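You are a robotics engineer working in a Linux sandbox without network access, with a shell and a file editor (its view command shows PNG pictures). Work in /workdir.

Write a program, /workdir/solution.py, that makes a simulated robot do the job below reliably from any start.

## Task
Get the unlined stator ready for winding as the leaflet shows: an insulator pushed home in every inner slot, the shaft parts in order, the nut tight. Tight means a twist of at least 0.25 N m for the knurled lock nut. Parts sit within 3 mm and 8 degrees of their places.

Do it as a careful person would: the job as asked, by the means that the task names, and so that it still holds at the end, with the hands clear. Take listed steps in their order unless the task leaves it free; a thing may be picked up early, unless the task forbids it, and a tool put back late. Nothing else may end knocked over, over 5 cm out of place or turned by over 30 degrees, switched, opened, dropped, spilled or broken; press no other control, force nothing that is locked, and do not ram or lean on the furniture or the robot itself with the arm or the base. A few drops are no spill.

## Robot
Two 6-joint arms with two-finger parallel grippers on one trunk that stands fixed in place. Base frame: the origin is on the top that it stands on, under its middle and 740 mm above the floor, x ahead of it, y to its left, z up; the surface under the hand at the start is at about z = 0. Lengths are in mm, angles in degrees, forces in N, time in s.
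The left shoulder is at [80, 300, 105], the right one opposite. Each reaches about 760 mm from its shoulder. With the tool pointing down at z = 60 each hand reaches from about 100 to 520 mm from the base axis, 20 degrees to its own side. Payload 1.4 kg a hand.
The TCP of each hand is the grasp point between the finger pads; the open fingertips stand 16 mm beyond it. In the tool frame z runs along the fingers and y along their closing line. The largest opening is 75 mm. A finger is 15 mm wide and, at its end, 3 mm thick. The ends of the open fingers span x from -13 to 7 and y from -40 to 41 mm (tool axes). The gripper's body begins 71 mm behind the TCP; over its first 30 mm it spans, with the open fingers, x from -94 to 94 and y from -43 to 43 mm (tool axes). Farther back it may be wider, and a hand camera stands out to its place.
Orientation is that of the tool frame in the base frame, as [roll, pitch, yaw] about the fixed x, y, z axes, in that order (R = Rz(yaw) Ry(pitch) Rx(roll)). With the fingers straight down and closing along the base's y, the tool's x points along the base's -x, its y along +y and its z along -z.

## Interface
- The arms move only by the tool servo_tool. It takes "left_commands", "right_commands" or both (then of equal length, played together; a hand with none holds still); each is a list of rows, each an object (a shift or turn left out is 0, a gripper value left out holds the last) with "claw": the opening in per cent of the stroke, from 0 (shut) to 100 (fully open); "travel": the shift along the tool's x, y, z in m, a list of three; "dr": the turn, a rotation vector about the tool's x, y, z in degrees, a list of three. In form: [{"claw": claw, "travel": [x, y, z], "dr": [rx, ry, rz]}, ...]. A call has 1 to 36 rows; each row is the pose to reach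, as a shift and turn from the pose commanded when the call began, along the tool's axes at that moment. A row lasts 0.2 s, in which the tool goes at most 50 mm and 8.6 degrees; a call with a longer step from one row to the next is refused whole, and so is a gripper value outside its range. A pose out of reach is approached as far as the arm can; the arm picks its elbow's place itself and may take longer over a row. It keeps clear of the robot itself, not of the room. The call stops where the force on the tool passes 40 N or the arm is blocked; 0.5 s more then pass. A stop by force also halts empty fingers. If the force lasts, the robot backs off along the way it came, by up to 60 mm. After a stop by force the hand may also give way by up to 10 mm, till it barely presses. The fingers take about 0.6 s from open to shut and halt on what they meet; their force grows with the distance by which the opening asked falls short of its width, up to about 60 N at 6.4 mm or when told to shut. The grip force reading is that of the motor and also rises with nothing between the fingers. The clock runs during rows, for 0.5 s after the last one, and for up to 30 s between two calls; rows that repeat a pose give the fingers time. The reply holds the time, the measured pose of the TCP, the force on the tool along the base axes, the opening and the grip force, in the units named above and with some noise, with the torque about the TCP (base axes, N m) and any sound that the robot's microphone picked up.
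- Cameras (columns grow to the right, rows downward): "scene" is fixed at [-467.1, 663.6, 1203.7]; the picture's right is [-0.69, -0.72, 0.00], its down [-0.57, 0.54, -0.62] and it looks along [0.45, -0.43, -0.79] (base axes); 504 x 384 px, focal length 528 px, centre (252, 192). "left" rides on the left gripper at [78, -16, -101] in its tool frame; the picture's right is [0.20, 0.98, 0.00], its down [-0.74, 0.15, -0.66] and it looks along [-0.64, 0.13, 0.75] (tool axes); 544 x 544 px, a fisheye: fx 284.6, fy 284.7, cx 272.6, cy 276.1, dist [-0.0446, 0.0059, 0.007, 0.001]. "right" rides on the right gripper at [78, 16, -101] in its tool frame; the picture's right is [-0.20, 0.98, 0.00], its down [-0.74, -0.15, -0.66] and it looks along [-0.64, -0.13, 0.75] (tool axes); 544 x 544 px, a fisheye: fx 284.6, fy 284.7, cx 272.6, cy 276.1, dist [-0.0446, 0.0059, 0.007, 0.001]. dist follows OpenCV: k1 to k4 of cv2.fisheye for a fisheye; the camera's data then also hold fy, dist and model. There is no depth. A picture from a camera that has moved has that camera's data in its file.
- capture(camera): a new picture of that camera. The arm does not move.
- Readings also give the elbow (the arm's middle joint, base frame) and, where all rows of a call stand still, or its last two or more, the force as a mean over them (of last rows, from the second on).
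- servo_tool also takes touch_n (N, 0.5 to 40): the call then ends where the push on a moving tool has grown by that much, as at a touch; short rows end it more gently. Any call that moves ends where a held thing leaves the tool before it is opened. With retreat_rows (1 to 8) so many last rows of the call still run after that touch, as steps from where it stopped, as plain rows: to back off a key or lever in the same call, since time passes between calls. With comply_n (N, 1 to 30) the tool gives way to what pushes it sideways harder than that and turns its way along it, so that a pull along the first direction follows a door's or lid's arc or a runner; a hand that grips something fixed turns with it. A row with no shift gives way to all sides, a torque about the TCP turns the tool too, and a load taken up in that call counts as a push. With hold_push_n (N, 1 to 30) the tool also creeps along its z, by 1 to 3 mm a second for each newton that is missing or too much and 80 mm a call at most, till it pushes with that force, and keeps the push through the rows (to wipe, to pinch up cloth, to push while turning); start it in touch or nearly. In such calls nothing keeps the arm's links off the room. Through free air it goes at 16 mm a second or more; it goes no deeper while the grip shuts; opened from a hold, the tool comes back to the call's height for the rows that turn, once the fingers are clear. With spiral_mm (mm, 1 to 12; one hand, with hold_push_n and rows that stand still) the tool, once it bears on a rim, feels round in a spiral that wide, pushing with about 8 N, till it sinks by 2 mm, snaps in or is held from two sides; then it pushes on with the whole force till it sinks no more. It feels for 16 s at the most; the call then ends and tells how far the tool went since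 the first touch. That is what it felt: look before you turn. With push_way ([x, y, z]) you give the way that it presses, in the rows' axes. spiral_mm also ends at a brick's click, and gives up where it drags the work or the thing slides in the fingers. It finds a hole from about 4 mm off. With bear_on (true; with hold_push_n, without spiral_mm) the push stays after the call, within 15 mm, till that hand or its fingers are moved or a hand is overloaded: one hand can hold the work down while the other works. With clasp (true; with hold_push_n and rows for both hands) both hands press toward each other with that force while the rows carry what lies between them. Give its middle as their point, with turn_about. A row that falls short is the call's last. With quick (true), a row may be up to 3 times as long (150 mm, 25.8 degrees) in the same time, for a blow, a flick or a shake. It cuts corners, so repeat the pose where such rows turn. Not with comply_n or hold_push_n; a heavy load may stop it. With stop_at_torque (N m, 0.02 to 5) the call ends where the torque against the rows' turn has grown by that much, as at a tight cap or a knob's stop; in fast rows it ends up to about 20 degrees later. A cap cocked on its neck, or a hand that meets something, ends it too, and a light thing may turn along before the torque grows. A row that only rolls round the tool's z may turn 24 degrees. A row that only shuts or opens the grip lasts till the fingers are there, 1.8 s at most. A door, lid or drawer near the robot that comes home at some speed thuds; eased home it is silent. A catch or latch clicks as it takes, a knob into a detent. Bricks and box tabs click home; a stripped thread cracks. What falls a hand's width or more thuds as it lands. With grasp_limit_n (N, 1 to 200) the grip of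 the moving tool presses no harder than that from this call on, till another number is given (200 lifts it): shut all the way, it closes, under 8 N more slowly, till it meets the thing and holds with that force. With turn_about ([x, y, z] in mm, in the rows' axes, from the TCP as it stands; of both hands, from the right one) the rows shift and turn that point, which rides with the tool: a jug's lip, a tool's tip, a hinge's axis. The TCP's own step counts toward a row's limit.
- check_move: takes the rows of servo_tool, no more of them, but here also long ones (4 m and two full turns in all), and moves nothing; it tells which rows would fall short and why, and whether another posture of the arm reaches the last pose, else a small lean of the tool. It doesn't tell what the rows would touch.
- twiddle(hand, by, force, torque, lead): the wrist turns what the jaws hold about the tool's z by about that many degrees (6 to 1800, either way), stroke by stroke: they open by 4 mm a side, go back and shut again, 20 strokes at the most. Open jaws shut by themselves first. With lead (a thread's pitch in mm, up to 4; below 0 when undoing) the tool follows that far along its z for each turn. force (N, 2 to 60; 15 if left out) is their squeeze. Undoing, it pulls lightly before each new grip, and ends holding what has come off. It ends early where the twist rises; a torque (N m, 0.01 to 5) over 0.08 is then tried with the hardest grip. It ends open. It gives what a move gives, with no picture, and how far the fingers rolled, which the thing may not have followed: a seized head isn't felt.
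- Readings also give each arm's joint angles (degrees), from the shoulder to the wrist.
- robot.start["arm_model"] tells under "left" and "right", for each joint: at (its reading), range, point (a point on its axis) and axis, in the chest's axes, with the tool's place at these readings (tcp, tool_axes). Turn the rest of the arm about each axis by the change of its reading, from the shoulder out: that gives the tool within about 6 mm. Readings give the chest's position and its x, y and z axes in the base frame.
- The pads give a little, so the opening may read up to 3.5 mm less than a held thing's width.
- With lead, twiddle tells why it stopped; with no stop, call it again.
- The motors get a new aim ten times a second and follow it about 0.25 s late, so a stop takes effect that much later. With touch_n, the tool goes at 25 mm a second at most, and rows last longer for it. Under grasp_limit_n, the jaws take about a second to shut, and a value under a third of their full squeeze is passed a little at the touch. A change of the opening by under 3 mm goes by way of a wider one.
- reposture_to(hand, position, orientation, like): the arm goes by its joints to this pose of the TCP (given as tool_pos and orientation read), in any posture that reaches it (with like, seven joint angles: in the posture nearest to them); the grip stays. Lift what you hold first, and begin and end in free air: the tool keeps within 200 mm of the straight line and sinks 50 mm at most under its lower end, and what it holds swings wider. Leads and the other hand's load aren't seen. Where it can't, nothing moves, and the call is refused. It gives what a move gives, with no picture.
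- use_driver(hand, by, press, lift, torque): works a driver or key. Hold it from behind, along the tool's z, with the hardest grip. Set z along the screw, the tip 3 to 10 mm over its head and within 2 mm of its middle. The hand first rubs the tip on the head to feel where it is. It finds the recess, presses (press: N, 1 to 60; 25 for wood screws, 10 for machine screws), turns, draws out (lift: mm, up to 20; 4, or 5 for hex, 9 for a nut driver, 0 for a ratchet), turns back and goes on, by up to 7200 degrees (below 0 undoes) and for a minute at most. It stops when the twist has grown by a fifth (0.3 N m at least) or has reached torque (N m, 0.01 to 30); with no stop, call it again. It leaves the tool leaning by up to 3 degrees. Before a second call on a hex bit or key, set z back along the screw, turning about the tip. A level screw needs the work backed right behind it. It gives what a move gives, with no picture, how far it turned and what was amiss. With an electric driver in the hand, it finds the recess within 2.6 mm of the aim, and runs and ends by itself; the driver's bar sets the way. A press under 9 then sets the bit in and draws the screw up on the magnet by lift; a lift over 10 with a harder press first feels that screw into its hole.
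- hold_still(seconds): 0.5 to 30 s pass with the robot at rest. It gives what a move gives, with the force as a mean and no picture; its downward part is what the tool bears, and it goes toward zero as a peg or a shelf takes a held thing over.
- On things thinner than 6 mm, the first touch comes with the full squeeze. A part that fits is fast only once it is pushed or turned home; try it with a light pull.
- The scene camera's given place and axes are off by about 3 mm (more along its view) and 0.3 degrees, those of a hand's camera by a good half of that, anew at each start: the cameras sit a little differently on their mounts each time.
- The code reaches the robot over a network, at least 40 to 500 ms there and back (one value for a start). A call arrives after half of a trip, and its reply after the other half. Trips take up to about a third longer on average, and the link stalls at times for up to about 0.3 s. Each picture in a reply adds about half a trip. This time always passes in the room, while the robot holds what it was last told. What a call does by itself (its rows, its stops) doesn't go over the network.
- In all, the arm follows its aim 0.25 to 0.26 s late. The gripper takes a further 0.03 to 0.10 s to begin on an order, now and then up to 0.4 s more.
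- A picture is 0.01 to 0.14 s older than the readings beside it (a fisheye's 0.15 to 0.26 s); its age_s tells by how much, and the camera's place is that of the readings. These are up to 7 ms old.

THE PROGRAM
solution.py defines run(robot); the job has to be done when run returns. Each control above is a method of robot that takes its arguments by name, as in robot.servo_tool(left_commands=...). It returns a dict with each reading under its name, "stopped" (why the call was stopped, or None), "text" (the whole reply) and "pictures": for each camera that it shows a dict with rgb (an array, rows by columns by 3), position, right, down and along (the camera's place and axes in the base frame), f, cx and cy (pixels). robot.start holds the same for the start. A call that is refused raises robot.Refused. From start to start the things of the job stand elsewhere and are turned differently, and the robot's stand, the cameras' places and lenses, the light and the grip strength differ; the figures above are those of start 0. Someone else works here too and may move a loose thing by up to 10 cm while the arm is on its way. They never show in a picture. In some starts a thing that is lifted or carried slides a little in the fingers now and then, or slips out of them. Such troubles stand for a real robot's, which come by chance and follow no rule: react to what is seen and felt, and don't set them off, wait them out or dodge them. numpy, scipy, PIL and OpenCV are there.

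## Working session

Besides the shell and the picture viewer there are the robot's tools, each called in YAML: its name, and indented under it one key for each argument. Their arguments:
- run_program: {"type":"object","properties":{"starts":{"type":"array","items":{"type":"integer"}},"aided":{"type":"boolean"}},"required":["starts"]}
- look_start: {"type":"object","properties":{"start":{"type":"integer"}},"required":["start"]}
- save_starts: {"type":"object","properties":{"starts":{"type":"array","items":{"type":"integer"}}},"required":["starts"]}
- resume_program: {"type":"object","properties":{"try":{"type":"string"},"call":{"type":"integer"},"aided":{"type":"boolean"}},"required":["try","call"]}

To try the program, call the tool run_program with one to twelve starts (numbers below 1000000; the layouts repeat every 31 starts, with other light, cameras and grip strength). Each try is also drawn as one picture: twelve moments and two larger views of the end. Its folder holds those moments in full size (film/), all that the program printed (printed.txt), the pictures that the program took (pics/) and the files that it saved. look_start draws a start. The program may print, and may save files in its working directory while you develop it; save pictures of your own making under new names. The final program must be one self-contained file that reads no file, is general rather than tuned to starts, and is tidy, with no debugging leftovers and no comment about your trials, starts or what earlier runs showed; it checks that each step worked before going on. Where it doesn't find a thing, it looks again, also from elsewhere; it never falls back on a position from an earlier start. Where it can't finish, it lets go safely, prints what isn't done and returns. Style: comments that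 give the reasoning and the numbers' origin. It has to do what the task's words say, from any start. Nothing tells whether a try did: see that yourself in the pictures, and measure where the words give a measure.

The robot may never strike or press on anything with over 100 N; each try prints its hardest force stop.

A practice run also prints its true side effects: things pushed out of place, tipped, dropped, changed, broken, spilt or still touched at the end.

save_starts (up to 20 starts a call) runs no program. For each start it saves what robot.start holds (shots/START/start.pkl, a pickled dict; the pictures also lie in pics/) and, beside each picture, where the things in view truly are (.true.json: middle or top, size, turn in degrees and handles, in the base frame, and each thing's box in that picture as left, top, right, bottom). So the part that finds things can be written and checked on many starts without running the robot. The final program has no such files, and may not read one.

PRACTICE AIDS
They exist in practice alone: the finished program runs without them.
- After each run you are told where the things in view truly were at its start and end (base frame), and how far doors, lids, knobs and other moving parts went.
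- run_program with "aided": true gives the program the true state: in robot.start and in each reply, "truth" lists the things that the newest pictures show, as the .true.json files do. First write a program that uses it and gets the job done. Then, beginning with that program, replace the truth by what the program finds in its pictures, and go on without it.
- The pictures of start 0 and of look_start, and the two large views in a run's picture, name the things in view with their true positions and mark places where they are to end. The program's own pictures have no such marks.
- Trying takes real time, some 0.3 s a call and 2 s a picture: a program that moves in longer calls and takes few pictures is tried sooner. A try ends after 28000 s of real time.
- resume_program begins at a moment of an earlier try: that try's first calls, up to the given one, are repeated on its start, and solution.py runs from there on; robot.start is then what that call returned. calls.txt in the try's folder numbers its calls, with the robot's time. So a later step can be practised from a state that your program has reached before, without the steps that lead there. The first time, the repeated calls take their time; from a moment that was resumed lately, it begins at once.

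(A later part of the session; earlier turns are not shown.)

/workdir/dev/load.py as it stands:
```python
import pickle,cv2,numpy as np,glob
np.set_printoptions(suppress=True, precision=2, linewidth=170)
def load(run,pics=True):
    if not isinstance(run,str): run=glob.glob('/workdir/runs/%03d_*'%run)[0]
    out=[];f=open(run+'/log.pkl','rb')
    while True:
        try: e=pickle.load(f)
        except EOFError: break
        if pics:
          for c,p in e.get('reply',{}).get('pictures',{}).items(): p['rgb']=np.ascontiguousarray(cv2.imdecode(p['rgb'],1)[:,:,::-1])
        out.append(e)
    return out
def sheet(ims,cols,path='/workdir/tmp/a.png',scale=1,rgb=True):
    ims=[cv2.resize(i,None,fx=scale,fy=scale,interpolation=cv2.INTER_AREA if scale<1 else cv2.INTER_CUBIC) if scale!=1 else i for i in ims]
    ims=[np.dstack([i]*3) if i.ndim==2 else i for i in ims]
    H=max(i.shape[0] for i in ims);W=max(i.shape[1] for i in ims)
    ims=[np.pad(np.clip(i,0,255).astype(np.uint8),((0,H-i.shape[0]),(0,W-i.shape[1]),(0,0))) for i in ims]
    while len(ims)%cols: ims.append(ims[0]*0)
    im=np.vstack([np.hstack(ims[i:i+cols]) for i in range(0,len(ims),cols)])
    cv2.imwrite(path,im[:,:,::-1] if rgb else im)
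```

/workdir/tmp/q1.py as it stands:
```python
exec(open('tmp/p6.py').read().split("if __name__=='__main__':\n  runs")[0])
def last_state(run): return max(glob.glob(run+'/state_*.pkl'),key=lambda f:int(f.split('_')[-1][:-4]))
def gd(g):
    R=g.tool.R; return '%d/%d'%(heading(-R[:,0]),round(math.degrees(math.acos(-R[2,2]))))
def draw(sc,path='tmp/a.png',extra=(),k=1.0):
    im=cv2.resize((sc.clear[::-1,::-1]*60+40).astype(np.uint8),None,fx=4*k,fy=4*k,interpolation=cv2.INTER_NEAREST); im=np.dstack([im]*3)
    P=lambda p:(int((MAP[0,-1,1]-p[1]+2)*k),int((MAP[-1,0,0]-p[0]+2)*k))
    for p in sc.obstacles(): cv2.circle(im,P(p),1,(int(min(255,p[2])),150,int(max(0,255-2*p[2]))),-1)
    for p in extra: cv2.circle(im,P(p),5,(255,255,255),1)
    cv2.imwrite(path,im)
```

```bash
cd /workdir; cat src/e_arm.py src/d_parts.py
```

```text
# -------------------------------------------------------------------- arms

PINCH = np.array([-3.0, 0.0, 11.0])    # the middle of the pads near their tips, in the tool frame
# Friction holds a moving joint this far behind its command (measured from the readings).
FRICTION_LAG = np.array([0.25, 0.6, 0.5, 0.45, 0.5, 0.4])
# What may be wrong with an arm's readings, with the usual value and the spread of each, as fitted
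# to hand-camera pictures: joint offsets, play in the gears, sag per N m of weight, the camera's
# seat (mm, degrees), and the shift and tilt of the whole arm.
OFFSET, PLAY, SAG, SEAT, FOOT = slice(0, 6), slice(6, 12), slice(12, 18), slice(18, 24), slice(24, 29)
USUAL_ERROR = np.r_[[0, 0.25, 0.15, 0, 0, 0], [0.1, 0.04, 0.01, 0.01, 0.06, 0.01],
                    [0, 0.04, 0, 0.34, 0.76, 0], [0, 0, 0, 0, 0, 0], [0, 0, -0.6, -0.1, -0.55]]
ERROR_SPREAD = np.r_[[0.5, 0.4, 0.3, 3.0, 2.2, 2.5], [0.04] * 6, [0.01, 0.03, 0.04, 0.15, 0.15, 0.01],
                     [1.8, 1.6, 1.8, 0.15, 0.15, 0.15], [0.9, 1.1, 1.1, 0.2, 0.25]]
# In this posture the errors turn the tool but hardly shift it, as if the arms were zeroed there.
HOME = np.array([0.5, 25.1, 74.5, 81.0, 89.3, 0.5])
PARK = np.array([-60.0, -10, 92, 82, 90, 0])               # high up, and swung out to the arm's own side
STIFFNESS = np.radians([80.0, 80, 80, 10, 10, 10])           # N m for each degree off the command
# Joints that hardly turn in a short approach are wound up by this much first, so that
# their friction always acts the same way.
WIND_UP = np.array([1.0, 0.8, 0, 0, 1.5, 2.0])
LINK_WEIGHTS = np.array([14.0, 10.0, 4.5, 4.0, 8.0])        # N, rough: the sag factors absorb the scale


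class Mishap(Exception):
    """Something didn't go as planned; the text says what."""


class NoWay(Mishap):
    """A move was given up before it began, for lack of room or reach."""


def weight_torques(side, q):
    """The torque of the arm's own weight on each joint, in N m."""
    tool, points, axes = chain(side, q)
    middles = np.r_[(points[1:4] + points[2:5]) / 2, points[4] + np.outer([20, 80], tool.R[:, 2])]
    levers = np.array([LINK_WEIGHTS[max(j - 1, 0):] @ (middles[max(j - 1, 0):] - points[j]) for j in range(6)])
    return (axes[:, 1] * levers[:, 0] - axes[:, 0] * levers[:, 1]) / 1000


class Stance:
    """An arm's joint readings, with the way that each joint last went."""

    def __init__(self, side, q, way):
        self.side, self.q, self.way, self.torques = side, q, way.copy(), weight_torques(side, q)

    def angles(self, model):
        errors = model.errors
        return self.q + errors[OFFSET] - errors[PLAY] * self.way + errors[SAG] * self.torques

    def camera(self, model):
        return model.foot * forward(self.side, self.angles(model)) * model.seat


class ArmModel:
    """One guess at an arm's reading errors, with the frames that follow from it."""

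    def __init__(self, side, errors):
        self.errors, self.seat = errors, camera_mount(side).nudged(errors[SEAT])
        foot = np.r_[errors[FOOT], 0] - [0, 0, 0, 0, errors[OFFSET][1], 0]
        true_home = forward(side, Stance(side, HOME, np.zeros(6)).angles(self))
        self.foot = Pose(forward(side, HOME).p).nudged(foot) * Pose(-true_home.p)


class Arm:
    """Moves one arm in true coordinates, making up for its reading errors and its friction."""

    def __init__(self, robot, name):
        self.robot, self.name, self.side = robot, name, 1 if name == "left" else -1
        self.model = ArmModel(self.side, USUAL_ERROR)
        self.way = np.zeros(6)
        self.read(robot.start)
        self.command = self.q.copy()       # as joint readings; the robot never reports it
        self.trim = np.zeros(6)            # what the last careful approach had to add to the command
        self.adrift = False                # whether a stop has left the command uncertain
        self.burden = 0.0                  # the weight of what the hand carries, in N
        self.claw = 75.0                   # the opening asked for
        self.barred = []                   # commands at which, the robot says, it would meet itself

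    def read(self, reply):
        value = lambda key: np.array(reply[f"{self.name}_{key}"], float)
        R = Rotation.from_euler("xyz", value("orientation"), degrees=True).as_matrix()
        q = inverse(self.side, Pose(value("tool_pos"), R))
        self.q = np.delete(value("joint angles"), 2) if q is None else q
        self.force, self.torque = value("ft_force"), value("wrist_torque")
        self.opening, self.squeeze, self.reply = float(value("grip_width")), float(value("grip_force")), reply

    @property
    def angles(self):
        return Stance(self.side, self.q, self.way).angles(self.model)

    @property
    def tool(self):
        return self.place(self.angles)

    def place(self, angles):
        return self.model.foot * forward(self.side, angles)

    def solve(self, pose):
        return inverse(self.side, self.model.foot.inv() * pose)

    def reading_for(self, angles):
        """What the motors read at these true angles, the play aside."""
        return angles - self.model.errors[OFFSET] - self.model.errors[SAG] * weight_torques(self.side, angles)

    def springs(self, angles, point):
        """How far each joint's command must lead it for each N and each N m exerted at this point of the tool."""
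        tool, joints, axes = chain(self.side, angles)
        return np.c_[np.cross(axes, (tool.out(point) - joints) / 1000), axes] / STIFFNESS[:, None]

    def room(self, angles):
        return -180.0 if angles is None else joint_room(angles - self.model.errors[OFFSET])

    def look(self):
        picture = self.robot.capture(camera=self.name)["pictures"][self.name]
        u, _, v = np.linalg.svd(np.array([picture[k] for k in ("right", "down", "along")]).T)
        q = inverse(self.side, Pose(picture["position"], u @ v) * camera_mount(self.side).inv())
        self.q = self.q if q is None else q
        return View(picture, self, Stance(self.side, self.q, self.way))

    def send(self, commands, ask=False, **options):
        """Play these joint commands as rows; with ask, only once the robot has said that they keep clear of it."""
        for first in range(0, len(commands), 36):
            origin, rows = forward(self.side, self.command).inv(), []
            for command in commands[first:first + 36]:
                step = origin * forward(self.side, command)
                rows.append({"travel": (step.p / 1000).tolist(), "dr": to_rotvec(step.R).tolist(),
                             "claw": float(np.clip(self.claw / 0.75, 0, 100))})
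            move = {f"{self.name}_commands": rows}
            try:
                clash = ask and re.search(r"row (\d+): the arm would meet", self.robot.check_move(**move)["text"])
                if clash:
                    self.barred.append(commands[first + int(clash[1]) - 1])
                    log('barred', self.name, self.barred[-1], forward(self.side, self.barred[-1]).p)  #DBG
                    raise NoWay(f"the {self.name} arm would come too near the robot itself")
                self.read(self.robot.servo_tool(**move, **options))
            except self.robot.Refused as refusal:
                raise Mishap(f"the {self.name} arm refused a move: {refusal}") from refusal
            self.command = command
            trouble = self.reply["stopped"] or next((key for key in self.reply if "out of reach" in key), None)
            if trouble:
                # The robot now takes about the pose that it has reached as its command.
                self.command, self.adrift = self.q.copy(), True
                raise Mishap(f"the {self.name} arm stopped: {trouble}")

    def follow(self, path, rest=0, **options):
        """Go through these true joint angles, a row each, and rest for some rows at the last."""
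        if any(self.room(angles) < -3 for angles in path):
            raise NoWay(f"the {self.name} arm can't reach that far")
        commands, turned, way = [], self.angles, self.way
        for angles in path:
            moved = abs(angles - turned) > 0.15
            way = np.where(moved, np.sign(angles - turned), way)
            turned = np.where(moved, angles, turned)
            command = self.reading_for(angles) + (FRICTION_LAG + self.model.errors[PLAY]) * way + self.trim \
                + self.springs(angles, PINCH)[:, 2] * self.burden
            commands.append(np.clip(command, JOINT_LOW + 0.3, JOINT_HIGH - 0.3))
        self.send(self.within_row_limits(commands) + commands[-1:] * rest, **options)
        self.way = way

    def within_row_limits(self, commands):
        rows = [self.command]
        for command in commands:
            last = rows[-1]
            shift, turn = forward(self.side, last).apart(forward(self.side, command))
            count = max(1, math.ceil(shift / 44), math.ceil(turn / 8))
            rows += [last + (command - last) * (i + 1) / count for i in range(count)]
        return rows[1:]

    def line(self, start, goal, step):
        """Joint angles along a straight line of the tool, in steps of that many mm."""
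        shift, turn = start.apart(goal)
        count = max(1, math.ceil(shift / step), math.ceil(turn / 7))
        return [self.solve(start.toward(goal, (i + 1) / count)) for i in range(count)]

    def between(self, a, b, shift, turn):
        """Joint angles from a, which is left out, to b, in steps that shift and turn the tool about so far."""
        poses = [forward(self.side, a + (b - a) * t) for t in np.linspace(0, 1, 5)]
        count = max(1, math.ceil(4 * max(max(np.divide(p.apart(q), (shift, turn))) for p, q in zip(poses, poses[1:]))))
        return [a + (b - a) * (i + 1) / count for i in range(count)]

    def travel(self, corners, rest=0):
        """Go by the joints through these corners, or as near them as the joints' ranges allow."""
        offset = self.model.errors[OFFSET]
        corners = [np.clip(corner, JOINT_LOW + offset + 1, JOINT_HIGH + offset - 1) for corner in corners]
        legs = zip([self.angles] + corners, corners)
        self.follow([angles for a, b in legs for angles in self.between(a, b, 40, 7.5)], rest, ask=True)

    def shift(self, by, step=6.0):
        self.follow(self.line(self.tool, self.tool.moved(by), step))

    def settle(self, goal, back, within):
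        """Bring the tool to this pose from a little way back. Friction scatters each approach by a
        millimetre or so; after a larger miss it is made again, with part of the miss made up for."""
        start, aim, trim = goal.moved(back), self.solve(goal), self.trim
        if min(self.room(aim), self.room(self.solve(start))) < 0:
            raise NoWay(f"the {self.name} arm can't reach that far")
        wound = self.solve(start)
        wound += WIND_UP * np.where(wound < aim - 0.1, -1, 1) * (abs(wound - aim) < 1.0)
        for attempt in range(5):
            self.follow(self.line(self.tool, start, 15)[:-1] + [wound] * 2 + self.line(start, goal, 4), 2, ask=not attempt)
            miss, off = aim - self.angles, self.tool.p - goal.p
            log('settle', norm(off), miss, self.trim)  #DBG
            if self.adrift:
                self.command, self.adrift = self.command - miss, False
            else:
                self.trim = np.clip(self.trim + miss * (0.6 if norm(off) > within else 0.2), -1, 1)
            if norm(off) < within:
                return
            within += 0.15
        if norm(off) > 4:
            self.trim = trim
            raise Mishap(f"something is in the {self.name} hand's way")

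    def press(self, tools, loads, point, rest=1, **options):
        """Go through these tool poses, with the springs of the joints stretched so far that the tool
        bears on what it meets with these loads: a force (N) at this point of it, then a torque (N m)."""
        path = [self.solve(tool) for tool in tools]
        if any(angles is None for angles in path):
            raise NoWay(f"the {self.name} arm can't reach that far")
        self.follow([angles + self.springs(angles, point)[:, :len(load)] @ load for angles, load in zip(path, loads)],
                    rest, **options)

    def grip(self, opening, **options):
        """Work the jaws, with the command set where the arm is, as it creeps toward any other."""
        self.claw = opening
        self.send([self.q + self.trim + self.springs(self.q, PINCH)[:, 2] * self.burden], **options)
        # A row that shifts the command doesn't wait for the jaws. The lightest grip used reads 11 N.
        for _ in range(3):
            if abs(self.opening - opening) > 1.5 and self.squeeze < 8:
                self.send([self.command])


# ------------------------------------------------------- parts in pictures

def trace(view, pose, corners, count):
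    """Points spread evenly round a convex body's outline, their outward normals in the picture,
    and a test for pixels that the body covers."""
    uv = view.pixels(pose.out(corners))
    loop = cv2.convexHull(uv.astype(np.float32), returnPoints=False)[:, 0]
    after = np.roll(loop, -1)
    sides = uv[after] - uv[loop]
    lengths = np.linalg.norm(sides, axis=1) + 1e-9
    along = (np.arange(count) + 0.5) / count * lengths.sum()
    k = np.searchsorted(np.cumsum(lengths), along)
    share = 1 - (np.cumsum(lengths)[k] - along) / lengths[k]
    normals = sides[:, ::-1] * [1, -1] / lengths[:, None]

    def covers(pixels):
        return ((pixels[:, None] - uv[loop]) * normals).sum(2).max(1) < 0.3

    return corners[loop[k]] + share[:, None] * (corners[after[k]] - corners[loop[k]]), normals[k], covers


def outline(view, shape, pose):
    """The edges that a part shows in a view: points in its frame, and their normals in the picture."""
    traces, edges = [trace(view, pose, solid, 48) for solid in shape.solids], []
    for own in traces:
        shown = np.ones(48, bool)
        for other in traces:
            if other is not own:
                shown &= ~other[2](view.pixels(pose.out(own[0])))
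        edges.append((own[0][shown], own[1][shown]))
    sight = pose.into(view.pose.p) - shape.middle
    if abs(sight[2]) > 0.35 * norm(sight):
        end = (shape.height if sight[2] > 0 else 0) * UP
        bore, normals, _ = trace(view, pose, shape.bore + end, 20 if shape.tint is WHITE else 32)
        edges.append((bore, -normals))
        if shape.tint is not WHITE:
            edges.append(trace(view, pose, circle(shape.radius) + end, 32)[:2])
    return [np.concatenate(column) for column in zip(*edges)]


def open_outline(view, shape, pose, least=0.5):
    """The outline without what the hand or the picture's edge hides; None if too little is left."""
    points, normals = outline(view, shape, pose)
    shown = view.shows(pose.out(points))
    return (points[shown], normals[shown]) if shown.mean() > least else None


def slopes(image, blur):
    image = cv2.GaussianBlur(image, (0, 0), blur)
    return cv2.Sobel(image, -1, 1, 0) / 8, cv2.Sobel(image, -1, 0, 1) / 8


class Edges:
    """The edges in the piece of a picture round a point. A clear one counts for nearly 1.

    An insulator is whiter than all round it, so its edges have a known sign. The rings are shiny
    or dark, and any change of colour counts for them: their edge directions are kept as doubled angles.
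    """

    def __init__(self, view, shape, point, blur, reach=20.0):
        scale = 1.25 * view.focal[0] / norm(point - view.pose.p)
        half = min(260, int(scale * (norm(np.ptp(shape.corners, axis=0)) / 2 + reach)) + 6)
        middle = np.clip(np.round(view.pixels(point)), 0, 543)
        piece = np.log(cv2.getRectSubPix(view.rgb, (2 * half + 1,) * 2, tuple(middle)) + np.float32(12))
        self.corner, self.signed = middle - half, shape.tint is WHITE
        knee = 0.1 / math.hypot(blur, 1.0)
        if self.signed:
            x, y = slopes(piece @ np.float32(shape.tint), blur)
            self.field = -np.dstack([x, y]) / np.sqrt(x * x + y * y + knee ** 2)[..., None]
        else:
            x, y = slopes(piece @ np.float32([[0.4, 1.2, -0.7], [0.4, -1.2, -0.7], [0.2, 0, 1.4]]), blur)
            power = (x * x + y * y).sum(2) + 1e-9
            self.field = (np.dstack([(x * x - y * y).sum(2), 2 * (x * y).sum(2)])
                          / np.sqrt(power * (power + knee ** 2))[..., None])

    def score(self, pixels, normals):
        """The mean match of each row of outline pixels."""
        field = cv2.remap(self.field, (pixels - self.corner).astype(np.float32), None, cv2.INTER_LINEAR)
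        x, y = normals.T
        if not self.signed:
            x, y = x * x - y * y, 2 * x * y
        match = field[..., 0] * x + field[..., 1] * y
        return np.where(match > 0, match * np.sqrt(abs(match)), 0.3 * match).mean(1)


def refine(view, shape, pose, ways, pivot, steps=(1.5, 0.8, 0.8, 0.4, 0.4, 0.2, 0.1), cost=0.0, least=0.5):
    """Slide and turn a pose along these ways (rows of shift and turn about the pivot) to fit best.

    Each unit gone along a way takes cost times its square off the match.
    """
    def moved(x):
        return Pose(pivot).nudged(x @ ways) * Pose(-pivot) * pose

    edges, gone = Edges(view, shape, pose.out(shape.middle), 0.8), np.zeros(len(ways))
    tries = np.array(list(itertools.product((0, -1, 1), repeat=len(ways))))
    for number, step in enumerate(steps):
        if number % 3 == 0:
            shown = open_outline(view, shape, moved(gone), least)
            if shown is None:
                return 0.0, pose
            origin, base = gone, view.pixels(moved(gone).out(shown[0]))
            drifts = np.array([view.pixels(moved(gone + e).out(shown[0])) - base for e in np.eye(len(ways))])
        options = gone + step * tries
        scores = edges.score(base + np.tensordot(options - origin, drifts, 1), shown[1])
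        best = (scores - cost * (options ** 2).sum(1)).argmax()
        gone = options[best]
    return float(scores[best]), moved(gone)


def settle_on_floor(view, shape, pose):
    """Refine the place and the turn of a part that rests on something level."""
    ways = np.array([[1, 0, 0, 0, 0, 0], [0, 1, 0, 0, 0, 0], [0, 0, 0, 0, 0, 4.0]])
    is_round = shape is not INSULATOR and pose.R[2, 2] > 0.9
    return refine(view, shape, pose, ways[:2] if is_round else ways, pose.out(shape.middle))


def standout(view, shape, pose):
    """How much of its usual contrast in colour a part has against what lies round it, from 0 to 1."""
    points, normals = trace(view, pose, shape.corners, 48)[:2]
    pixels, step = view.pixels(pose.out(points)), normals * 3.5 * view.focal[0] / norm(pose.p - view.pose.p)
    inner, outer = (np.log(cv2.remap(view.rgb, np.float32([ring]), None, cv2.INTER_LINEAR)[0] + 12.0) @ shape.tint
                    for ring in (pixels - 1.5 * step, pixels + step))
    return np.clip(np.median(inner - outer) / shape.contrast, 0, 1)


def best_match(view, shape, poses, reach):
    """Try these poses, each shifted level by up to reach. Gives the best one's match and pose."""
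    edges, found = Edges(view, shape, poses[0].out(shape.middle), 1.2, reach + 8), []
    shifts = grid(reach, min(1.5, max(1.0, reach / 7))).reshape(-1, 3)
    for pose in poses:
        shown = open_outline(view, shape, pose)
        if shown is not None:
            middle = pose.out(shape.middle)
            slides = view.pixels(middle + shifts) - view.pixels(middle)
            scores = edges.score(view.pixels(pose.out(shown[0]))[None] + slides[:, None], shown[1])
            found.append((scores.max(), pose.moved(shifts[scores.argmax()])))
    found.sort(key=lambda f: -f[0])
    match, pose = max([settle_on_floor(view, shape, pose) for score, pose in found[:4] if score > 0.8 * found[0][0]],
                      key=lambda f: f[0], default=(0.0, poses[0]))
    if shape in COLOURED and match > 0:
        # These stand out by over 0.7 even with an insulator on them, and look-alikes by under 0.45.
        match += 0.35 * (standout(view, shape, pose) - 0.6)
    return match, pose


def rest_poses(view, shape, pixel, floor, rests):
    """The ways in which a part whose middle shows at this pixel may rest on that floor."""
    poses = []
    for R in rests:
        height = shape.resting(R, shape.middle, floor).out(shape.middle)[2]
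        span = 360 if shape is INSULATOR else 180 if R[2, 2] < 0.9 else 1
        poses += [shape.resting(rot_z(yaw) @ R, view.ground(pixel, height), floor) for yaw in range(0, span, 15)]
    return poses


def fit_in_jaws(view, shape, part, tool, pinch):
    """Refine the pose of a held part. The jaws centre it, but it may have slid or swung between them."""
    (x, y, z), still = tool.R.T, np.zeros(3)
    across = np.cross(y, part.out(shape.middle) - view.pose.p)
    across /= norm(across)
    # Its distance from the camera shows only in its size, and that only if its outline is large and clear.
    ways = np.array([np.r_[across, still], np.r_[0.6 * y, still], np.r_[still, 2.5 * y]]
                    + [np.r_[1.6 * np.cross(across, y), still]] * (shape in COLOURED))

    def fit(ahead, aside, swing):
        start = Pose(pinch).nudged(np.r_[ahead * z + aside * x, swing * y]) * Pose(-pinch) * part
        return refine(view, shape, start, ways, pinch, cost=0.004, least=0.2)

    match, seen = fit(0, 0, 0)
    if match < 0.5:
        # In the hand's shadow a part matches badly even where it is, so another pose has to be far better.
        others = itertools.starmap(fit, itertools.product((-10, -5, 0, 5, 10), (-6, 0, 6), (-24, -12, 0, 12, 24)))
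        _, seen = max([(max(0.5, match + 0.15), seen), *others], key=lambda f: f[0])
    log('in hand', match, pose_miss(part.inv() * seen, Pose([0, 0, 0])))  #DBG
    return seen


def rise_over(views, shape, seat, rises):
    """How well these views bear out a part at one of these heights over its seat, and which that is."""
    middle, scores, play = seat.out(shape.middle), [], grid(0.6, 0.6).reshape(-1, 3)
    for view in views:
        shown = open_outline(view, shape, seat)
        if shown is not None:
            places = seat.out(shown[0]) + (np.multiply.outer(rises, UP)[:, None] + play).reshape(-1, 1, 3)
            scores.append(Edges(view, shape, middle, 0.8, 28).score(view.pixels(places), shown[1]).reshape(len(rises), -1))
    if not scores:
        return 0.0, 0.0
    # The shaft may hide a part from one side, so the worst of several views is left out.
    scores = np.sort(scores, 0)[len(scores) > 2:].mean(0).max(1)
    return float(scores.max()), float(rises[scores.argmax()])


def notch_turn(view, pose):
    """How far the plate's notches are turned from where this pose has them, and how clearly they show."""
    angles = np.arange(0, 360, SLOT_STEP / 8)
    points = pose.out(polar(np.array([[24.5], [25.5], [26.5]]), angles) + PLATE.height * UP)
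    shade = -np.log(view.sample(view.rgb, points) + np.float32(12)) @ np.float32(PLATE.tint)
    teeth = (shade.mean(0) * np.exp(1j * np.radians(SLOTS * angles))).reshape(SLOTS, 8).mean(1)
    teeth = teeth[view.shows(points).all(0).reshape(SLOTS, 8).all(1)]
    if len(teeth) < 3:
        return 0.0, 0.0
    votes = (teeth / (abs(teeth) + 0.02)).mean()
    return math.degrees(np.angle(votes)) / SLOTS, abs(votes)
```

```bash
cd /workdir; cat src/c_vision.py dev/job.py dev/r3.py dev/hooks.py; cat tmp/st3.py tmp/st2.py
```

```text
# ------------------------------------------------------------------ vision

class View:
    """A hand-camera picture, with the best estimate of where the camera stood."""

    def __init__(self, picture, arm, stance):
        self.rgb, self.arm, self.stance, self.opening = picture["rgb"], arm, stance, arm.opening
        self.focal = np.array([picture["f"], picture["fy"]])
        self.centre = np.array([picture["cx"], picture["cy"]])
        self.lens = picture["dist"]
        self.pose = stance.camera(arm.model)
        self.eyelets = None            # (indices, pixels) once the stator is found in it
        self.sighting = None           # what it then tells about the arm's errors

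    def bend(self, t):
        k, s = self.lens, t * t
        return 1 + s * (k[0] + s * (k[1] + s * (k[2] + s * k[3])))

    def pixels(self, points, pose=None):
        X = (pose or self.pose).into(points)
        r = np.hypot(X[..., 0], X[..., 1]) + 1e-9
        t = np.minimum(np.arctan2(r, X[..., 2]), 1.5)
        return X[..., :2] * (t * self.bend(t) / r)[..., None] * self.focal + self.centre

    def rays(self, pixels):
        x = (np.asarray(pixels, float) - self.centre) / self.focal
        t = d = np.linalg.norm(x, axis=-1) + 1e-9
        for _ in range(6):
            t = d / self.bend(t)
        return np.concatenate([x * (np.sin(t) / d)[..., None], np.cos(t)[..., None]], -1) @ self.pose.R.T

    def ground(self, pixels, z):
        """Where these pixels' rays meet the level z."""
        d = self.rays(pixels)
        return self.pose.p + d * ((z - self.pose.p[2]) / np.minimum(d[..., 2], -1e-3))[..., None]

    def shows(self, points, margin=2.5):
        """Which points lie in the picture and are not hidden by the hand."""
        points, seat = np.asarray(points, float), self.arm.model.seat
        uv = self.pixels(points)
        in_tool = seat.out(self.pose.into(points.reshape(-1, 3)))
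        hidden = fingers(round(self.opening)).hide(seat.p, in_tool, margin).reshape(points.shape[:-1])
        # The lens lights a circle of 300 px; the wrist fills the picture below row 400.
        return (np.linalg.norm(uv - self.centre, axis=-1) < 294) & (abs(uv - [272, 201]) < [269, 199]).all(-1) & ~hidden

    def sample(self, image, points):
        uv = self.pixels(points).astype(np.float32)
        flat = uv.reshape(-1, uv.shape[-2], 2) if uv.ndim > 1 else uv.reshape(1, 1, 2)
        return cv2.remap(image, flat, None, cv2.INTER_LINEAR).reshape(uv.shape[:-1] + image.shape[2:])

    def patch(self, image, middle, half, step):
        """The level square round middle, as if seen from straight above (x across, y down)."""
        return self.sample(image, middle + grid(half, step))

    def whiteness(self):
        """Log of the weakest colour: high only on white things, and free of the exposure."""
        return np.log(self.rgb.min(2).astype(np.float32) + 20)


def grid(half, step):
    a = np.arange(-round(half / step), round(half / step) + 1) * step
    x, y = np.meshgrid(a, a)
    return np.stack([x, y, 0 * x], -1)


def summit(score):
    """The best score and its offset in cells from the middle; no offset if it is on the border."""
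    i, j = np.unravel_index(score.argmax(), score.shape)
    if not (0 < i < score.shape[0] - 1 and 0 < j < score.shape[1] - 1):
        return float(score[i, j]), None
    return float(score[i, j]), np.array([j + vertex(*score[i, j - 1:j + 2]) - (score.shape[1] - 1) / 2,
                                         i + vertex(*score[i - 1:i + 2, j]) - (score.shape[0] - 1) / 2, 0])


def vertex(a, b, c):
    """Place of the top of the parabola through three evenly spaced values."""
    return 0.5 * (c - a) / (2 * b - a - c + 1e-9)


def correlate(image, template, mask):
    """Normalised correlation under a mask, damped where the picture is nearly flat."""
    mask = (mask / mask.sum()).astype(np.float32)
    template = template - (template * mask).sum()
    kernel = (template * mask / math.sqrt((template ** 2 * mask).sum())).astype(np.float32)
    image = image - np.float32(image.mean())
    mean = cv2.matchTemplate(image, mask, cv2.TM_CCORR)
    spread = cv2.matchTemplate(image * image, mask, cv2.TM_CCORR) - mean ** 2
    return cv2.matchTemplate(image, kernel, cv2.TM_CCORR) / np.sqrt(np.maximum(spread, 0) + 0.05 ** 2)


def eyelet_score(image, step, scale=1.0):
    r = np.linalg.norm(grid(8.0, step), axis=-1) / scale
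    return correlate(image, np.exp(-0.5 * ((r - EYELET_RADIUS) / 0.9) ** 2), (r > 2.7) & (r <= 8.0))


def fit_camera(view, stator, indices, pixels):
    """Move the view's pose so that the eyelets fall on their pixels; gives each one's miss."""
    start, points = view.pose, stator.out(EYELETS[indices])
    fit = least_squares(lambda x: (view.pixels(points, start.nudged(x)) - pixels).ravel(),
                        np.zeros(6), loss="cauchy", f_scale=0.3)
    view.pose = start.nudged(fit.x)
    return np.linalg.norm(fit.fun.reshape(-1, 2), axis=1)


def lock_on_stator(view, stator, reaches=(5.0, 1.5)):
    """Fix the camera's pose from the eyelets, given a pose good to a few millimetres."""
    white, start, step = view.whiteness(), view.pose, 0.4
    for reach in reaches:
        indices, pixels = [], []
        for k, point in enumerate(stator.out(EYELETS)):
            score, offset = summit(eyelet_score(view.patch(white, point, 8.0 + reach, step), step))
            if score > 0.55 and offset is not None:
                indices.append(k)
                pixels.append(view.pixels(point + offset * step))
        if len(indices) < 6:
            view.pose = start
            return False
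        indices, pixels = np.array(indices), np.array(pixels)
        good = fit_camera(view, stator, indices, pixels) < 0.5
    if good.sum() < max(6, 0.65 * len(good)):
        view.pose = start
        return False
    view.eyelets = indices[good], pixels[good]
    fit_camera(view, stator, *view.eyelets)
    return True


def search_stator(view, near=None):
    """Find the circle of 14 eyelets with no good prior. Gives the stator's pose as this view has it.

    If near is given, that pose is kept and the view's pose is fitted to it instead.
    """
    step, half = 1.25, 250.0 if near is None else 150.0
    middle = view.ground([272, 130], CORE_TOP) if near is None else near.p + CORE_TOP * UP
    # An arm that is degrees out sees things up to a sixth too small or too large.
    white = view.patch(view.whiteness(), middle, half, step)
    score = np.max([eyelet_score(white, step, scale) for scale in (0.84, 1.0, 1.16)], 0)
    rows, cols = np.nonzero((score > 0.5) & (score >= cv2.dilate(score, np.ones((9, 9)))))
    if len(rows) < 8:
        return None
    spots = middle[0] + 1j * middle[1] + (cols + 1j * rows - (len(score) - 1) / 2 * (1 + 1j)) * step
    centres = (middle + grid(half - 60, 4.0)).reshape(-1, 3) @ [1, 1j, 0]
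    d = (spots[None] - centres[:, None]).astype(np.complex64)
    votes = (np.exp(-((abs(d) - EYELET_CIRCLE) / 9) ** 2 + 1j * SLOTS * np.angle(d))).sum(1)
    best = abs(votes).argmax()
    if abs(votes[best]) < 4.5:
        return None
    yaw = math.degrees(np.angle(votes[best])) / SLOTS
    if near is not None:
        yaw = heading(near.R[:, 0]) + wrap(yaw - heading(near.R[:, 0]), SLOT_STEP)
    stator = Pose([centres[best].real, centres[best].imag, 0], rot_z(yaw))
    # An arm that is not yet calibrated sees the circle as an ellipse, so match it affinely.
    model, guess = np.c_[EYELETS[:, :2], np.ones(SLOTS)], stator.out(EYELETS) @ [1, 1j, 0]
    for reach in (10, 7, 4):
        gaps = abs(guess[:, None] - spots[None])
        indices = np.nonzero(gaps.min(1) < reach)[0]
        if len(indices) < 8:
            return None
        found = spots[gaps.argmin(1)[indices]]
        guess = model @ np.linalg.lstsq(model[indices], found, rcond=None)[0]
    pixels = view.pixels(np.c_[found.real, found.imag, np.full(len(found), CORE_TOP)])
    start = view.pose
    if near is not None:
        view.pose, stator = near * stator.inv() * view.pose, near
    fit_camera(view, stator, indices, pixels)
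    if lock_on_stator(view, stator, (3.0, 1.5)) and len(view.eyelets[0]) >= 8 \
            and view.pose.apart(start)[1] < 12:
        return stator
    view.pose, view.eyelets = start, None
    return None


# ---- dev harness for the job ----
import json as _json, os as _os
np.set_printoptions(suppress=True, precision=1, linewidth=200)
_R = None; _shots = []
_ALL = SHAFT_PARTS + [INSULATOR]
class Cap(Exception): pass
_mishaps = [0]; CAP_TIME = 1750; CAP_MISHAPS = 14
def log(*a):
    _mishaps[0] += a[0] == 'MISHAP'
    print('   ', _R.n, *[round(float(x), 2) if isinstance(x, (float, np.floating)) else x for x in a])
def log_step(job, st):
    R = st.grasp.tool.R; tg = st.target
    print('STEP n=%d t=%.0f' % (_R.n, job.arm.reply['time']), st.thing.shape.name, st.thing.middle, 'up' if st.thing.upright else 'lying', st.arm.name,
          'yaw %d lean %d' % (heading(-R[:, 0]), round(math.degrees(math.acos(-R[2, 2])))), '->', ('bench', tg.p, 'up' if tg.R[2, 2] > .9 else 'lying') if isinstance(tg, Pose) else tg)
def spy(view, shape, pose, tag):
    _R.note(tag=tag, shape=_ALL.index(shape), pose=(pose.p, pose.R), cam=(view.pose.p, view.pose.R), arm=view.arm.name, opening=view.opening, errors=view.arm.model.errors)
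    if tag == 'prior': return
    u = np.round(view.pixels(pose.out(shape.middle))); half = 70 if shape is INSULATOR else 105; k = 210 / half / 1.5
    im = cv2.resize(cv2.getRectSubPix(view.rgb, (2 * half,) * 2, tuple(map(float, np.clip(u, 0, 543)))), (280, 280), interpolation=cv2.INTER_CUBIC)
    P, N = outline(view, shape, pose); ok = view.shows(pose.out(P))
    for p, o in zip((view.pixels(pose.out(P)) - u + half) * k - 0.5, ok): cv2.circle(im, tuple(np.round(p).astype(int)), 1, (255, 0, 255) if o else (255, 255, 0), -1)
    cv2.putText(im, '%d %s' % (_R.n, tag), (2, 14), 0, 0.5, (255, 255, 0)); cv2.imwrite('spy_%04d_%s.jpg' % (_R.n, tag), im[:, :, ::-1])
def _P(p): return (p.p, p.R)
def checkpoint(job):
    sc = job.scene
    if job.arm.reply['time'] > CAP_TIME - 300 * (len(sc.stack) < 5) or _mishaps[0] >= CAP_MISHAPS: raise Cap()
    st = dict(arms={a.name: (a.model.errors, a.command, a.trim, a.way, a.claw, a.adrift, a.barred) for a in job.arms}, arm=job.arm.name, stator=_P(sc.stator),
              things=[(_ALL.index(t.shape), _P(t.pose), t.floor, t.failures) for t in sc.things], lined=sc.lined, proud=sc.proud, checked=job.slots_checked, chains=[[_P(c) for c in t.chain] for t in sc.things], stack=[_ALL.index(s) for s in sc.stack],
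              clear=np.packbits(sc.clear), behind=np.packbits(sc.behind), racks=[_P(r) for r in sc.racks], boards=sc.boards)
    _pickle.dump(st, open('state_%d.pkl' % _R.n, 'wb'))
def restore(job, path):
    st = _pickle.load(open(path, 'rb')); job.arms = [a for a in job.arms if a.name in st['arms']]
    for a in job.arms:
        e, a.command, a.trim, a.way, a.claw, a.adrift, a.barred = st['arms'][a.name]; a.model = ArmModel(a.side, e)
        if a.name == st['arm']: job.arm = a
    sc = job.scene = Scene(Pose(*st['stator'])); job.planner = Planner(sc, job.arms); sh = MAP.shape[:2]
    for i, p, f, n in st['things']: sc.things.append(Thing(_ALL[i], Pose(*p), f)); sc.things[-1].failures = n
    sc.lined, sc.stack, sc.racks, sc.boards = set(st['lined']), [_ALL[i] for i in st['stack']], [Pose(*r) for r in st['racks']], st['boards']
    sc.proud, job.slots_checked = set(st.get('proud', ())), st.get('checked', False)
    for t, c in zip(sc.things, st.get('chains', [])): t.chain = [Pose(*p) for p in c]
    sc.clear, sc.behind = (np.unpackbits(st[k])[:sh[0] * sh[1]].reshape(sh) > 0 for k in ('clear', 'behind'))
def _entries(run):
    f = open('/workdir/runs/%s/log.pkl' % run, 'rb')
    while True:
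        try: yield _pickle.load(f)
        except EOFError: return
def begin(robot):
    """Job, surveyed or restored as /workdir/dev/resume.json says: [[run, call], ...]."""
    global _R
    _R = _Spy(robot); job = Job(_R)
    if robot.start['time'] > 1:
        def off(c):
            es = [e for e in _entries(c[0]) if e['n'] <= c[1] and 'left_tool_pos' in e.get('reply', {})]
            if not es: return 50
            e = es[-1]
            return sum(norm(np.array(e['reply'][k]) - robot.start[k]) for k in ('left_tool_pos', 'right_tool_pos')) + abs(e['reply']['time'] - robot.start['time'])
        run, n = min(_json.load(open('/workdir/dev/resume.json')), key=off); _R.n = n; print('resumed', run, n, off((run, n)))
        m = max(k for k in (int(f[6:-4]) for f in _os.listdir('/workdir/runs/' + run) if f.startswith('state_')) if k <= n)
        restore(job, '/workdir/runs/%s/state_%d.pkl' % (run, m))
        for e in _entries(run):
            if e['call'] == 'servo_tool' and m < e['n'] <= n:
                for a in job.arms:
                    rows = e['args'].get(a.name + '_commands')
                    if rows:
                        a.command = inverse(a.side, forward(a.side, a.command) * Pose(np.array(rows[-1]['travel']) * 1000, from_rotvec(rows[-1]['dr']))); a.claw = rows[-1]['claw'] * 0.75; job.arm = a
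    else: job.survey()
    return job
def run(robot):
    import traceback
    t0 = _time.process_time(); print('wall', _time.strftime('%H:%M:%S'))
    job = begin(robot)
    try: job.carry_on()
    except Cap: print('CAP', job.undone(), job.arm.reply['time'], 'cpu', round(_time.process_time() - t0), _time.strftime('%H:%M:%S')); return
    except Exception: traceback.print_exc(); return
    job.finish(); print('END', job.undone(), job.arm.reply['time'], 'cpu', round(_time.process_time() - t0), _time.strftime('%H:%M:%S'))


# ---- development only ----
import pickle as _pickle, time as _time
np.set_printoptions(suppress=True, precision=2, linewidth=170)
class _Spy:
    def __init__(s, robot):
        s._r = robot; s.start = robot.start; s.Refused = robot.Refused; s.log = []; s.n = 0; s.f = open('log.pkl', 'wb'); s.tag = ''
        s._dump(dict(call='start', n=0, reply=s._strip(robot.start)))
    def _strip(s, r):
        r = dict(r)
        if 'pictures' in r: r['pictures'] = {c: dict(p, rgb=cv2.imencode('.jpg', p['rgb'][:, :, ::-1], [cv2.IMWRITE_JPEG_QUALITY, 98, cv2.IMWRITE_JPEG_SAMPLING_FACTOR, cv2.IMWRITE_JPEG_SAMPLING_FACTOR_444])[1]) for c, p in r['pictures'].items()}
        return r
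    def _dump(s, e): _pickle.dump(e, s.f); s.f.flush()
    def note(s, **kw): s._dump(dict(call='note', n=s.n, **kw))
    def __getattr__(s, name):
        f = getattr(s._r, name)
        def g(**kw):
            t = _time.time(); r = f(**kw); s.n += 1; s.last = r
            s._dump(dict(call=name, n=s.n, args=kw, reply=s._strip(r), real=_time.time() - t, tag=s.tag))
            return r
        return g
exec(open('tmp/st2.py').read().split("if __name__")[0])
STEP=2.0
VOX=np.array([grid(84,STEP)+z*UP for z in np.arange(81,116,STEP)])
SHAFT=Solids([np.r_[polar(SHAFT_RADIUS,np.arange(0,360,30.))+CORE_TOP*UP,polar(SHAFT_RADIUS,np.arange(0,360,30.))+SHAFT_TOP*UP]])
def carve(st,views):
    P=st.out(VOX); L=[]
    for v in views:
        w=cv2.GaussianBlur(v.whiteness(),(0,0),0.7)
        face=v.patch(w,st.p+CORE_TOP*UP,52,1.0); dark,white=np.percentile(face,(25,98))
        s=(v.sample(w,P.reshape(-1,P.shape[2],3)).reshape(P.shape[:-1])-dark)/(white-dark)
        hid=SHAFT.hide(st.into(v.pose.p),VOX.reshape(-1,3),1.0).reshape(s.shape)|~v.shows(P)
        L.append(np.where(hid,np.nan,s))
    return np.array(L)
if __name__=='__main__':
  ims=[]
  for run,n,st,views,T in inspections('027_start5[36]'):
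    if n not in (228,430,623,511): continue
    S=strays_of(st,T); t0=time.time(); L=carve(st,views); m=np.nan_to_num(np.nanmin(L,0))*(np.isfinite(L).sum(0)>=2)
    from scipy.ndimage import uniform_filter
    sm=uniform_filter(np.clip(m,0,0.7),(3,5,5)); i=np.unravel_index(sm.argmax(),sm.shape)
    print(run,n,[(t['centre'],t['yaw'],t['tilt']) for t in S],st.out(VOX[i]).round(),sm.max().round(2),time.time()-t0)
    for z in (1,3,5,7,9,12):
        im=cv2.resize(np.clip(m[z]*255,0,255),None,fx=3,fy=3,interpolation=cv2.INTER_NEAREST); im=np.dstack([im]*3).astype(np.uint8)
        for t in S: p=(st.into(t['centre'])[:2]+84)/2*3+1; cv2.circle(im,tuple(p.astype(int)),3,(255,0,0),-1)
        ims.append(put(im,'%d z%d'%(n,VOX[z,0,0,2])))
  sheet(ims,6)
exec(open('dev/off.py').read())
def inspections(pattern):
    """(run, n, scene-like stator, views, truth) for each inspect."""
    for run in sorted(glob.glob('/workdir/runs/'+pattern)):
        L=load(run,pics=False); caps=[]; groups={}
        for e in L:
            if e['call']=='capture': caps.append(e)
            if e['call']=='note' and e.get('tag')=='inspect':
                a=_A(); a.name=e['arm']; a.side=1 if a.name=='left' else -1; a.model=ArmModel(a.side,e['errors']); a.opening=e['opening']
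                cam=Pose(*e['cam'])
                c=min([c for c in caps[-7:] if a.name in c['reply']['pictures']],key=lambda c:norm(np.array(c['reply']['pictures'][a.name]['position'])-cam.p)+100*norm(np.array(c['reply']['pictures'][a.name]['right'])-cam.R[:,0])+1e-3*(e['n']-c['n']))
                p=dict(c['reply']['pictures'][a.name]); p['rgb']=np.ascontiguousarray(cv2.imdecode(p['rgb'],1)[:,:,::-1])
                v=View(p,a,Stance(a.side,HOME,np.zeros(6))); v.pose=cam
                g=groups.setdefault(e['n'],[Pose(*e['pose']).moved(-CORE_TOP*UP),[],{}]); g[1].append(v)
                for t in c['reply'].get('truth',[]): g[2][t['name'],tuple(t['centre'])]=t
        for n,(st,views,T) in groups.items(): yield os.path.basename(run),n,st,views,list(T.values())
def strays_of(st,T): return [t for t in T if kind(t) and norm((t['centre']-st.p)[:2])<90 and t['centre'][2]>77 and (t.get('tilt',0)>8 or t['centre'][2]>90) and norm((t['centre']-st.p)[:2])>4]
if __name__=='__main__':
  ims=[]
  for run,n,st,views,T in inspections('027_start5[36]'):
    S=strays_of(st,T); print(run,n,len(views),[(t['centre'],t['yaw'],t['tilt'],t['size']) for t in S])
    if n in (430,623,511):
        for v in views: ims.append(put(cv2.resize(cv2.getRectSubPix(v.rgb,(220,220),tuple(map(float,v.pixels(st.p+CORE_TOP*UP)))),None,fx=1.6,fy=1.6,interpolation=cv2.INTER_CUBIC),'%d'%n))
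        ims.append(cv2.resize(np.clip((views[0].patch(views[0].whiteness(),st.p+95*UP,90,1.)-3.8)*150,0,255),(352,352)))
  sheet(ims,4)
```

```bash
cd /workdir; cat dev/off.py | head -60; cat tmp/p6.py; cat tmp/q3.py; cat dev/resume.json; python3 dev/steps.py 028_start42 | cut -c1-170 | head -40
```

```text
import glob, time, sys, os
for f in sorted(glob.glob('/workdir/src/*.py')) + ['/workdir/dev/load.py']: exec(compile(open(f).read(), f, 'exec'))
class FakeRobot:
    class Refused(Exception): pass
def rebuild(run, cal=True):
    L = load(run); rb = FakeRobot(); rb.start = L[0]['reply']
    arms = [Arm(rb, 'left'), Arm(rb, 'right')]; by = {a.name: a for a in arms}
    views = []; truth = {}
    for i, e in enumerate(L):
        for t in e.get('reply', {}).get('truth', []): truth[(t['name'], tuple(t['centre']))] = t
        if e['call'] == 'note' and 'stance' in e:
            n, q, way = e['stance']; a = by[n]
            v = View(L[i - 1]['reply']['pictures'][n], a, Stance(a.side, q, way)); v.truth = L[i - 1]['reply'].get('truth'); views.append(v)
    f = run + '/cal2.pkl'
    if not os.path.exists(f):
        stator = None; S = []
        for v in views:
            st = search_stator(v, stator)
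            if st is not None: stator = st; S.append(Sighting(v, stator))
        stator = calibrate(arms, stator, S)
        pickle.dump(([a.model.errors for a in arms], stator.p, stator.R), open(f, 'wb'))
    E, p, R = pickle.load(open(f, 'rb'))
    for a, e in zip(arms, E): a.model = ArmModel(a.side, e)
    for v in views: v.pose = v.stance.camera(v.arm.model)
    return arms, Pose(p, R), views, list(truth.values())
RUNS = sorted(glob.glob('/workdir/runs/015_start*'), key=lambda r: int(r.split('start')[1]))
KIND = {'slot i': INSULATOR, 'red hu': GUARD, 'brass ': SPACER, 'green ': PLATE, 'black ': COLLAR, 'knurle': NUT}
def kind(t): return KIND.get(t['name'][:6]) if t.get('size',[99]*3)[2] < 50 else None
def overlay(v, shape, pose, half=40, k=3, color=(255, 0, 255), base=None):
    u = np.round(v.pixels(pose.out(shape.middle))) if base is None else base
    im = cv2.resize(cv2.getRectSubPix(v.rgb, (2 * half + 1,) * 2, tuple(map(float, np.clip(u, 0, 543)))), None, fx=k, fy=k, interpolation=cv2.INTER_CUBIC)
    P, N = outline(v, shape, pose); ok = v.shows(pose.out(P))
    for p, o in zip((v.pixels(pose.out(P)) - u + half + 0.5) * k - 0.5, ok): cv2.circle(im, tuple(np.round(p).astype(int)), 1 if k > 2 else 0, color if o else (255, 255, 0), -1)
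    return im
def put(im, s): cv2.putText(im, s, (2, 12), 0, 0.42, (255, 255, 0)); return im
def scene_of(run, stator):
    k, P, clear, racks, boards, behind = pickle.load(open(run + '/scene.pkl', 'rb'))
    sc = Scene(stator); sc.clear, sc.behind, sc.boards = clear, behind, boards; sc.racks = [Pose(*r) for r in racks]
    sc.things = [Thing((SHAFT_PARTS + [INSULATOR])[i], Pose(p, R), f) for i, (p, R, f) in zip(k, P)]
    return sc
def gname(shape, g):
    R = g.tool.R; return 'g%d(yaw %d lean %d)' % (grasps(shape).index(g), heading(-R[:, 0]), math.degrees(math.acos(-R[2, 2])))

_ALL = SHAFT_PARTS + [INSULATOR]
def log(*a): pass
def spy(*a): pass
class _A: pass
def notes(pattern, tag):
    """(run, n, view, shape, pose, truth) for each spy note."""
    for run in sorted(glob.glob('/workdir/runs/' + pattern)):
        L = load(run, pics=False); last = None
        for e in L:
            if e['call'] == 'capture': last = e
            if e['call'] == 'note' and e.get('tag') == tag and 'cam' in e:
                a = _A(); a.name = e['arm']; a.side = 1 if a.name == 'left' else -1; a.model = ArmModel(a.side, e['errors']); a.opening = e['opening']
                p = dict(last['reply']['pictures'][a.name]); p['rgb'] = np.ascontiguousarray(cv2.imdecode(p['rgb'], 1)[:, :, ::-1])
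                v = View(p, a, Stance(a.side, HOME, np.zeros(6))); v.pose = Pose(*e['cam']); shape = _ALL[e['shape']]; pose = Pose(*e['pose']); v.note = e
                c = pose.out(shape.middle); tr = [t for t in last['reply'].get('truth', []) if norm(t['centre'] - c) < 12]
                yield os.path.basename(run), e['n'], v, shape, pose, tr[0] if tr else None
import sys
exec(open('tmp/p1.py').read().split("if __name__")[0])
def from_state(path):
    st=pickle.load(open(path,'rb')); arms=[]
    for n,v in st['arms'].items():
        a=Arm.__new__(Arm); a.name=n; a.side=1 if n=='left' else -1; a.model=ArmModel(a.side,v[0]); a.barred=[]; a.way=np.zeros(6); a.claw=0; a.opening=0; a.q=PARK.copy(); arms.append(a)
    sc=Scene(Pose(*st['stator'])); sh=MAP.shape[:2]
    sc.things=[Thing(_ALL[i],Pose(*p),f) for i,p,f,n in st['things']]
    sc.lined,sc.stack,sc.racks,sc.boards=set(st['lined']),[_ALL[i] for i in st['stack']],[Pose(*r) for r in st['racks']],st['boards']
    sc.clear,sc.behind=(np.unpackbits(st[k])[:sh[0]*sh[1]].reshape(sh)>0 for k in ('clear','behind'))
    return arms,sc
def first_state(run): return min(glob.glob(run+'/state_*.pkl'),key=lambda f:int(f.split('_')[-1][:-4]))
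if __name__=='__main__':
  runs=[r for r in sorted(glob.glob('runs/'+sys.argv[1])) if glob.glob(r+'/state_*')]
  for run in runs[int(sys.argv[2])::2]:
    print(run[-7:]); dry(*from_state(first_state(run)))
import sys
exec(open('tmp/q1.py').read())
np.set_printoptions(suppress=True, precision=0, linewidth=200)
arms,sc=from_state(sys.argv[1]); pl=Planner(sc,arms); sh=_ALL[int(sys.argv[2])]
for t in sc.things:
    if t.shape is not sh: continue
    cloud=sc.obstacles(t); print(t.middle,t.pose.R[2],t.floor)
    for a in arms:
        for g in grasps(sh):
            w=pl.on_bench((a,g),sh,t.pose,t.floor,cloud,3.0,float(sys.argv[3]))
            if w is None: continue
            q=a.solve(w.tool); a.claw=a.opening=g.opening
            ov=overlook(a,w.tool.moved(w.far),g.opening,cloud); r=None if ov is None else route(a,a.angles,ov,cloud)
            print(a.name,gd(g),'cost %.1f'%w.cost,q,'gap %.1f'%clearance(a,q,g.opening,cloud),'far',w.far,'ov',ov,'%.1f'%clearance(a,ov,g.opening,cloud),'route',r is not None)
[["019_start0",289]]
== 028_start42
120 t130 ins [232,456,28] L y0 l0>0 m86 w-0.8 h72(-0.1,0.3,-0.8|-3) u-6.1 P-2.0
143 t223 ins [396,316,16] L y0 l0>11 m84 w-0.5 h64(-0.3,0.5,-0.6|-2) u-5.4 P-1.8
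165 t257 ins [293,356,16] L y0 l0>12 m82 w-0.9 h77(-0.0,0.2,-0.6|-2) u-5.3 P-1.9
187 t291 ins [314,525,16] L y0 l0>9 m84 w-0.6 h72(0.4,0.4,0.1|-1) u-6.3 P-1.9
210 t331 ins [164,-14,16] L y0 l0>1 m82 w-1.0 h76(1.7,-0.3,0.3|-2) u-5.9 P-2.3
235 t370 ins [172,479,16] L y0 l0>8 m86 w-0.7 h68(0.4,0.1,-0.5|-2) u-5.9 P-2.0
257 t409 ins [282,-96,16] L y0 l5>13 m78 w-1.0 h59(0.3,0.5,-0.3|-2) u-5.4 P-2.9
285 t456 ins [133,147,16] L y0 l8>10 m85 w-0.9 h46(-0.4,0.2,-0.8|-1) u-6.2 P-2.1
309 t495 ins [231,-77,28] L y0 l0>2 m86 w-0.8 h73(0.0,-0.1,-0.6|-2) u-7.1 P-2.2
333 t536 ins [232,-44,28] L y0 l0>3 m85 w-0.7 h76(-0.4,0.2,-1.0|-3) u-4.4 P-2.3
355 t573 ins [269,438,16] L y180 l0>4 m87 w-0.6 h72(-0.3,0.1,-0.2|1) u-4.9 P-2.0
380 t612 ins [162,396,16] L y-90 l33>7 m88 w-1.4 h86(-0.4,-0.0,0.1|2) u-4.1 P-2.7
404 t652 ins [180,298,16] L y180 l5>6 m78 !left arm would come too ne!
409 t662 ins [170,-182,16] R y180 l12>bench[342, 4] m83 w-0.6 h40(0.2,0.8,-0.1|0) put[-0.6, -1.0, -2.3]
430 t708 ins [343,-1,16] L y180 l11>6 m78 w-0.8 h71(-0.2,-0.4,-0.6|2) u-4.9 P-2.2
458 t757 ins [181,297,16] L y167 l5>bench[346, 4] m75 w-0.3 h57(-0.2,-0.0,-0.5|2) put[-0.6, -0.1, -1.6]
475 t789 ins [343,0,16] L y180 l11>5 m74 w-0.5 h57(-1.1,0.1,0.1|2) u-2.1 wig3.4 wig7.7 P-1.8 INSP
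510 t848 gua [247,593,6] L y0 l20>None m100 w-1.8 h71(0.1,-0.4,-0.0|-0) u-6.2
534 t891 spa [112,564,17] L y0 l20>None m98 w-1.3 h91(0.2,0.1,0.2|-0) u-7.3
558 t933 pla [334,-168,5] L y0 l28>None m63 w+0.3 h57(-0.2,-0.3,-0.2|0) u-8.2
580 t968 col [120,-42,10] L y0 l12>None m77 w-1.5 h72(-1.5,-0.1,-1.5|0) u-6.5
598 t1002 nut [242,-226,7] L y0 l28>None m66 w-0.5 h80(-0.1,-0.1,-0.4|-0) INSP
END [] 1334.8 cpu 84 07:33:42
```

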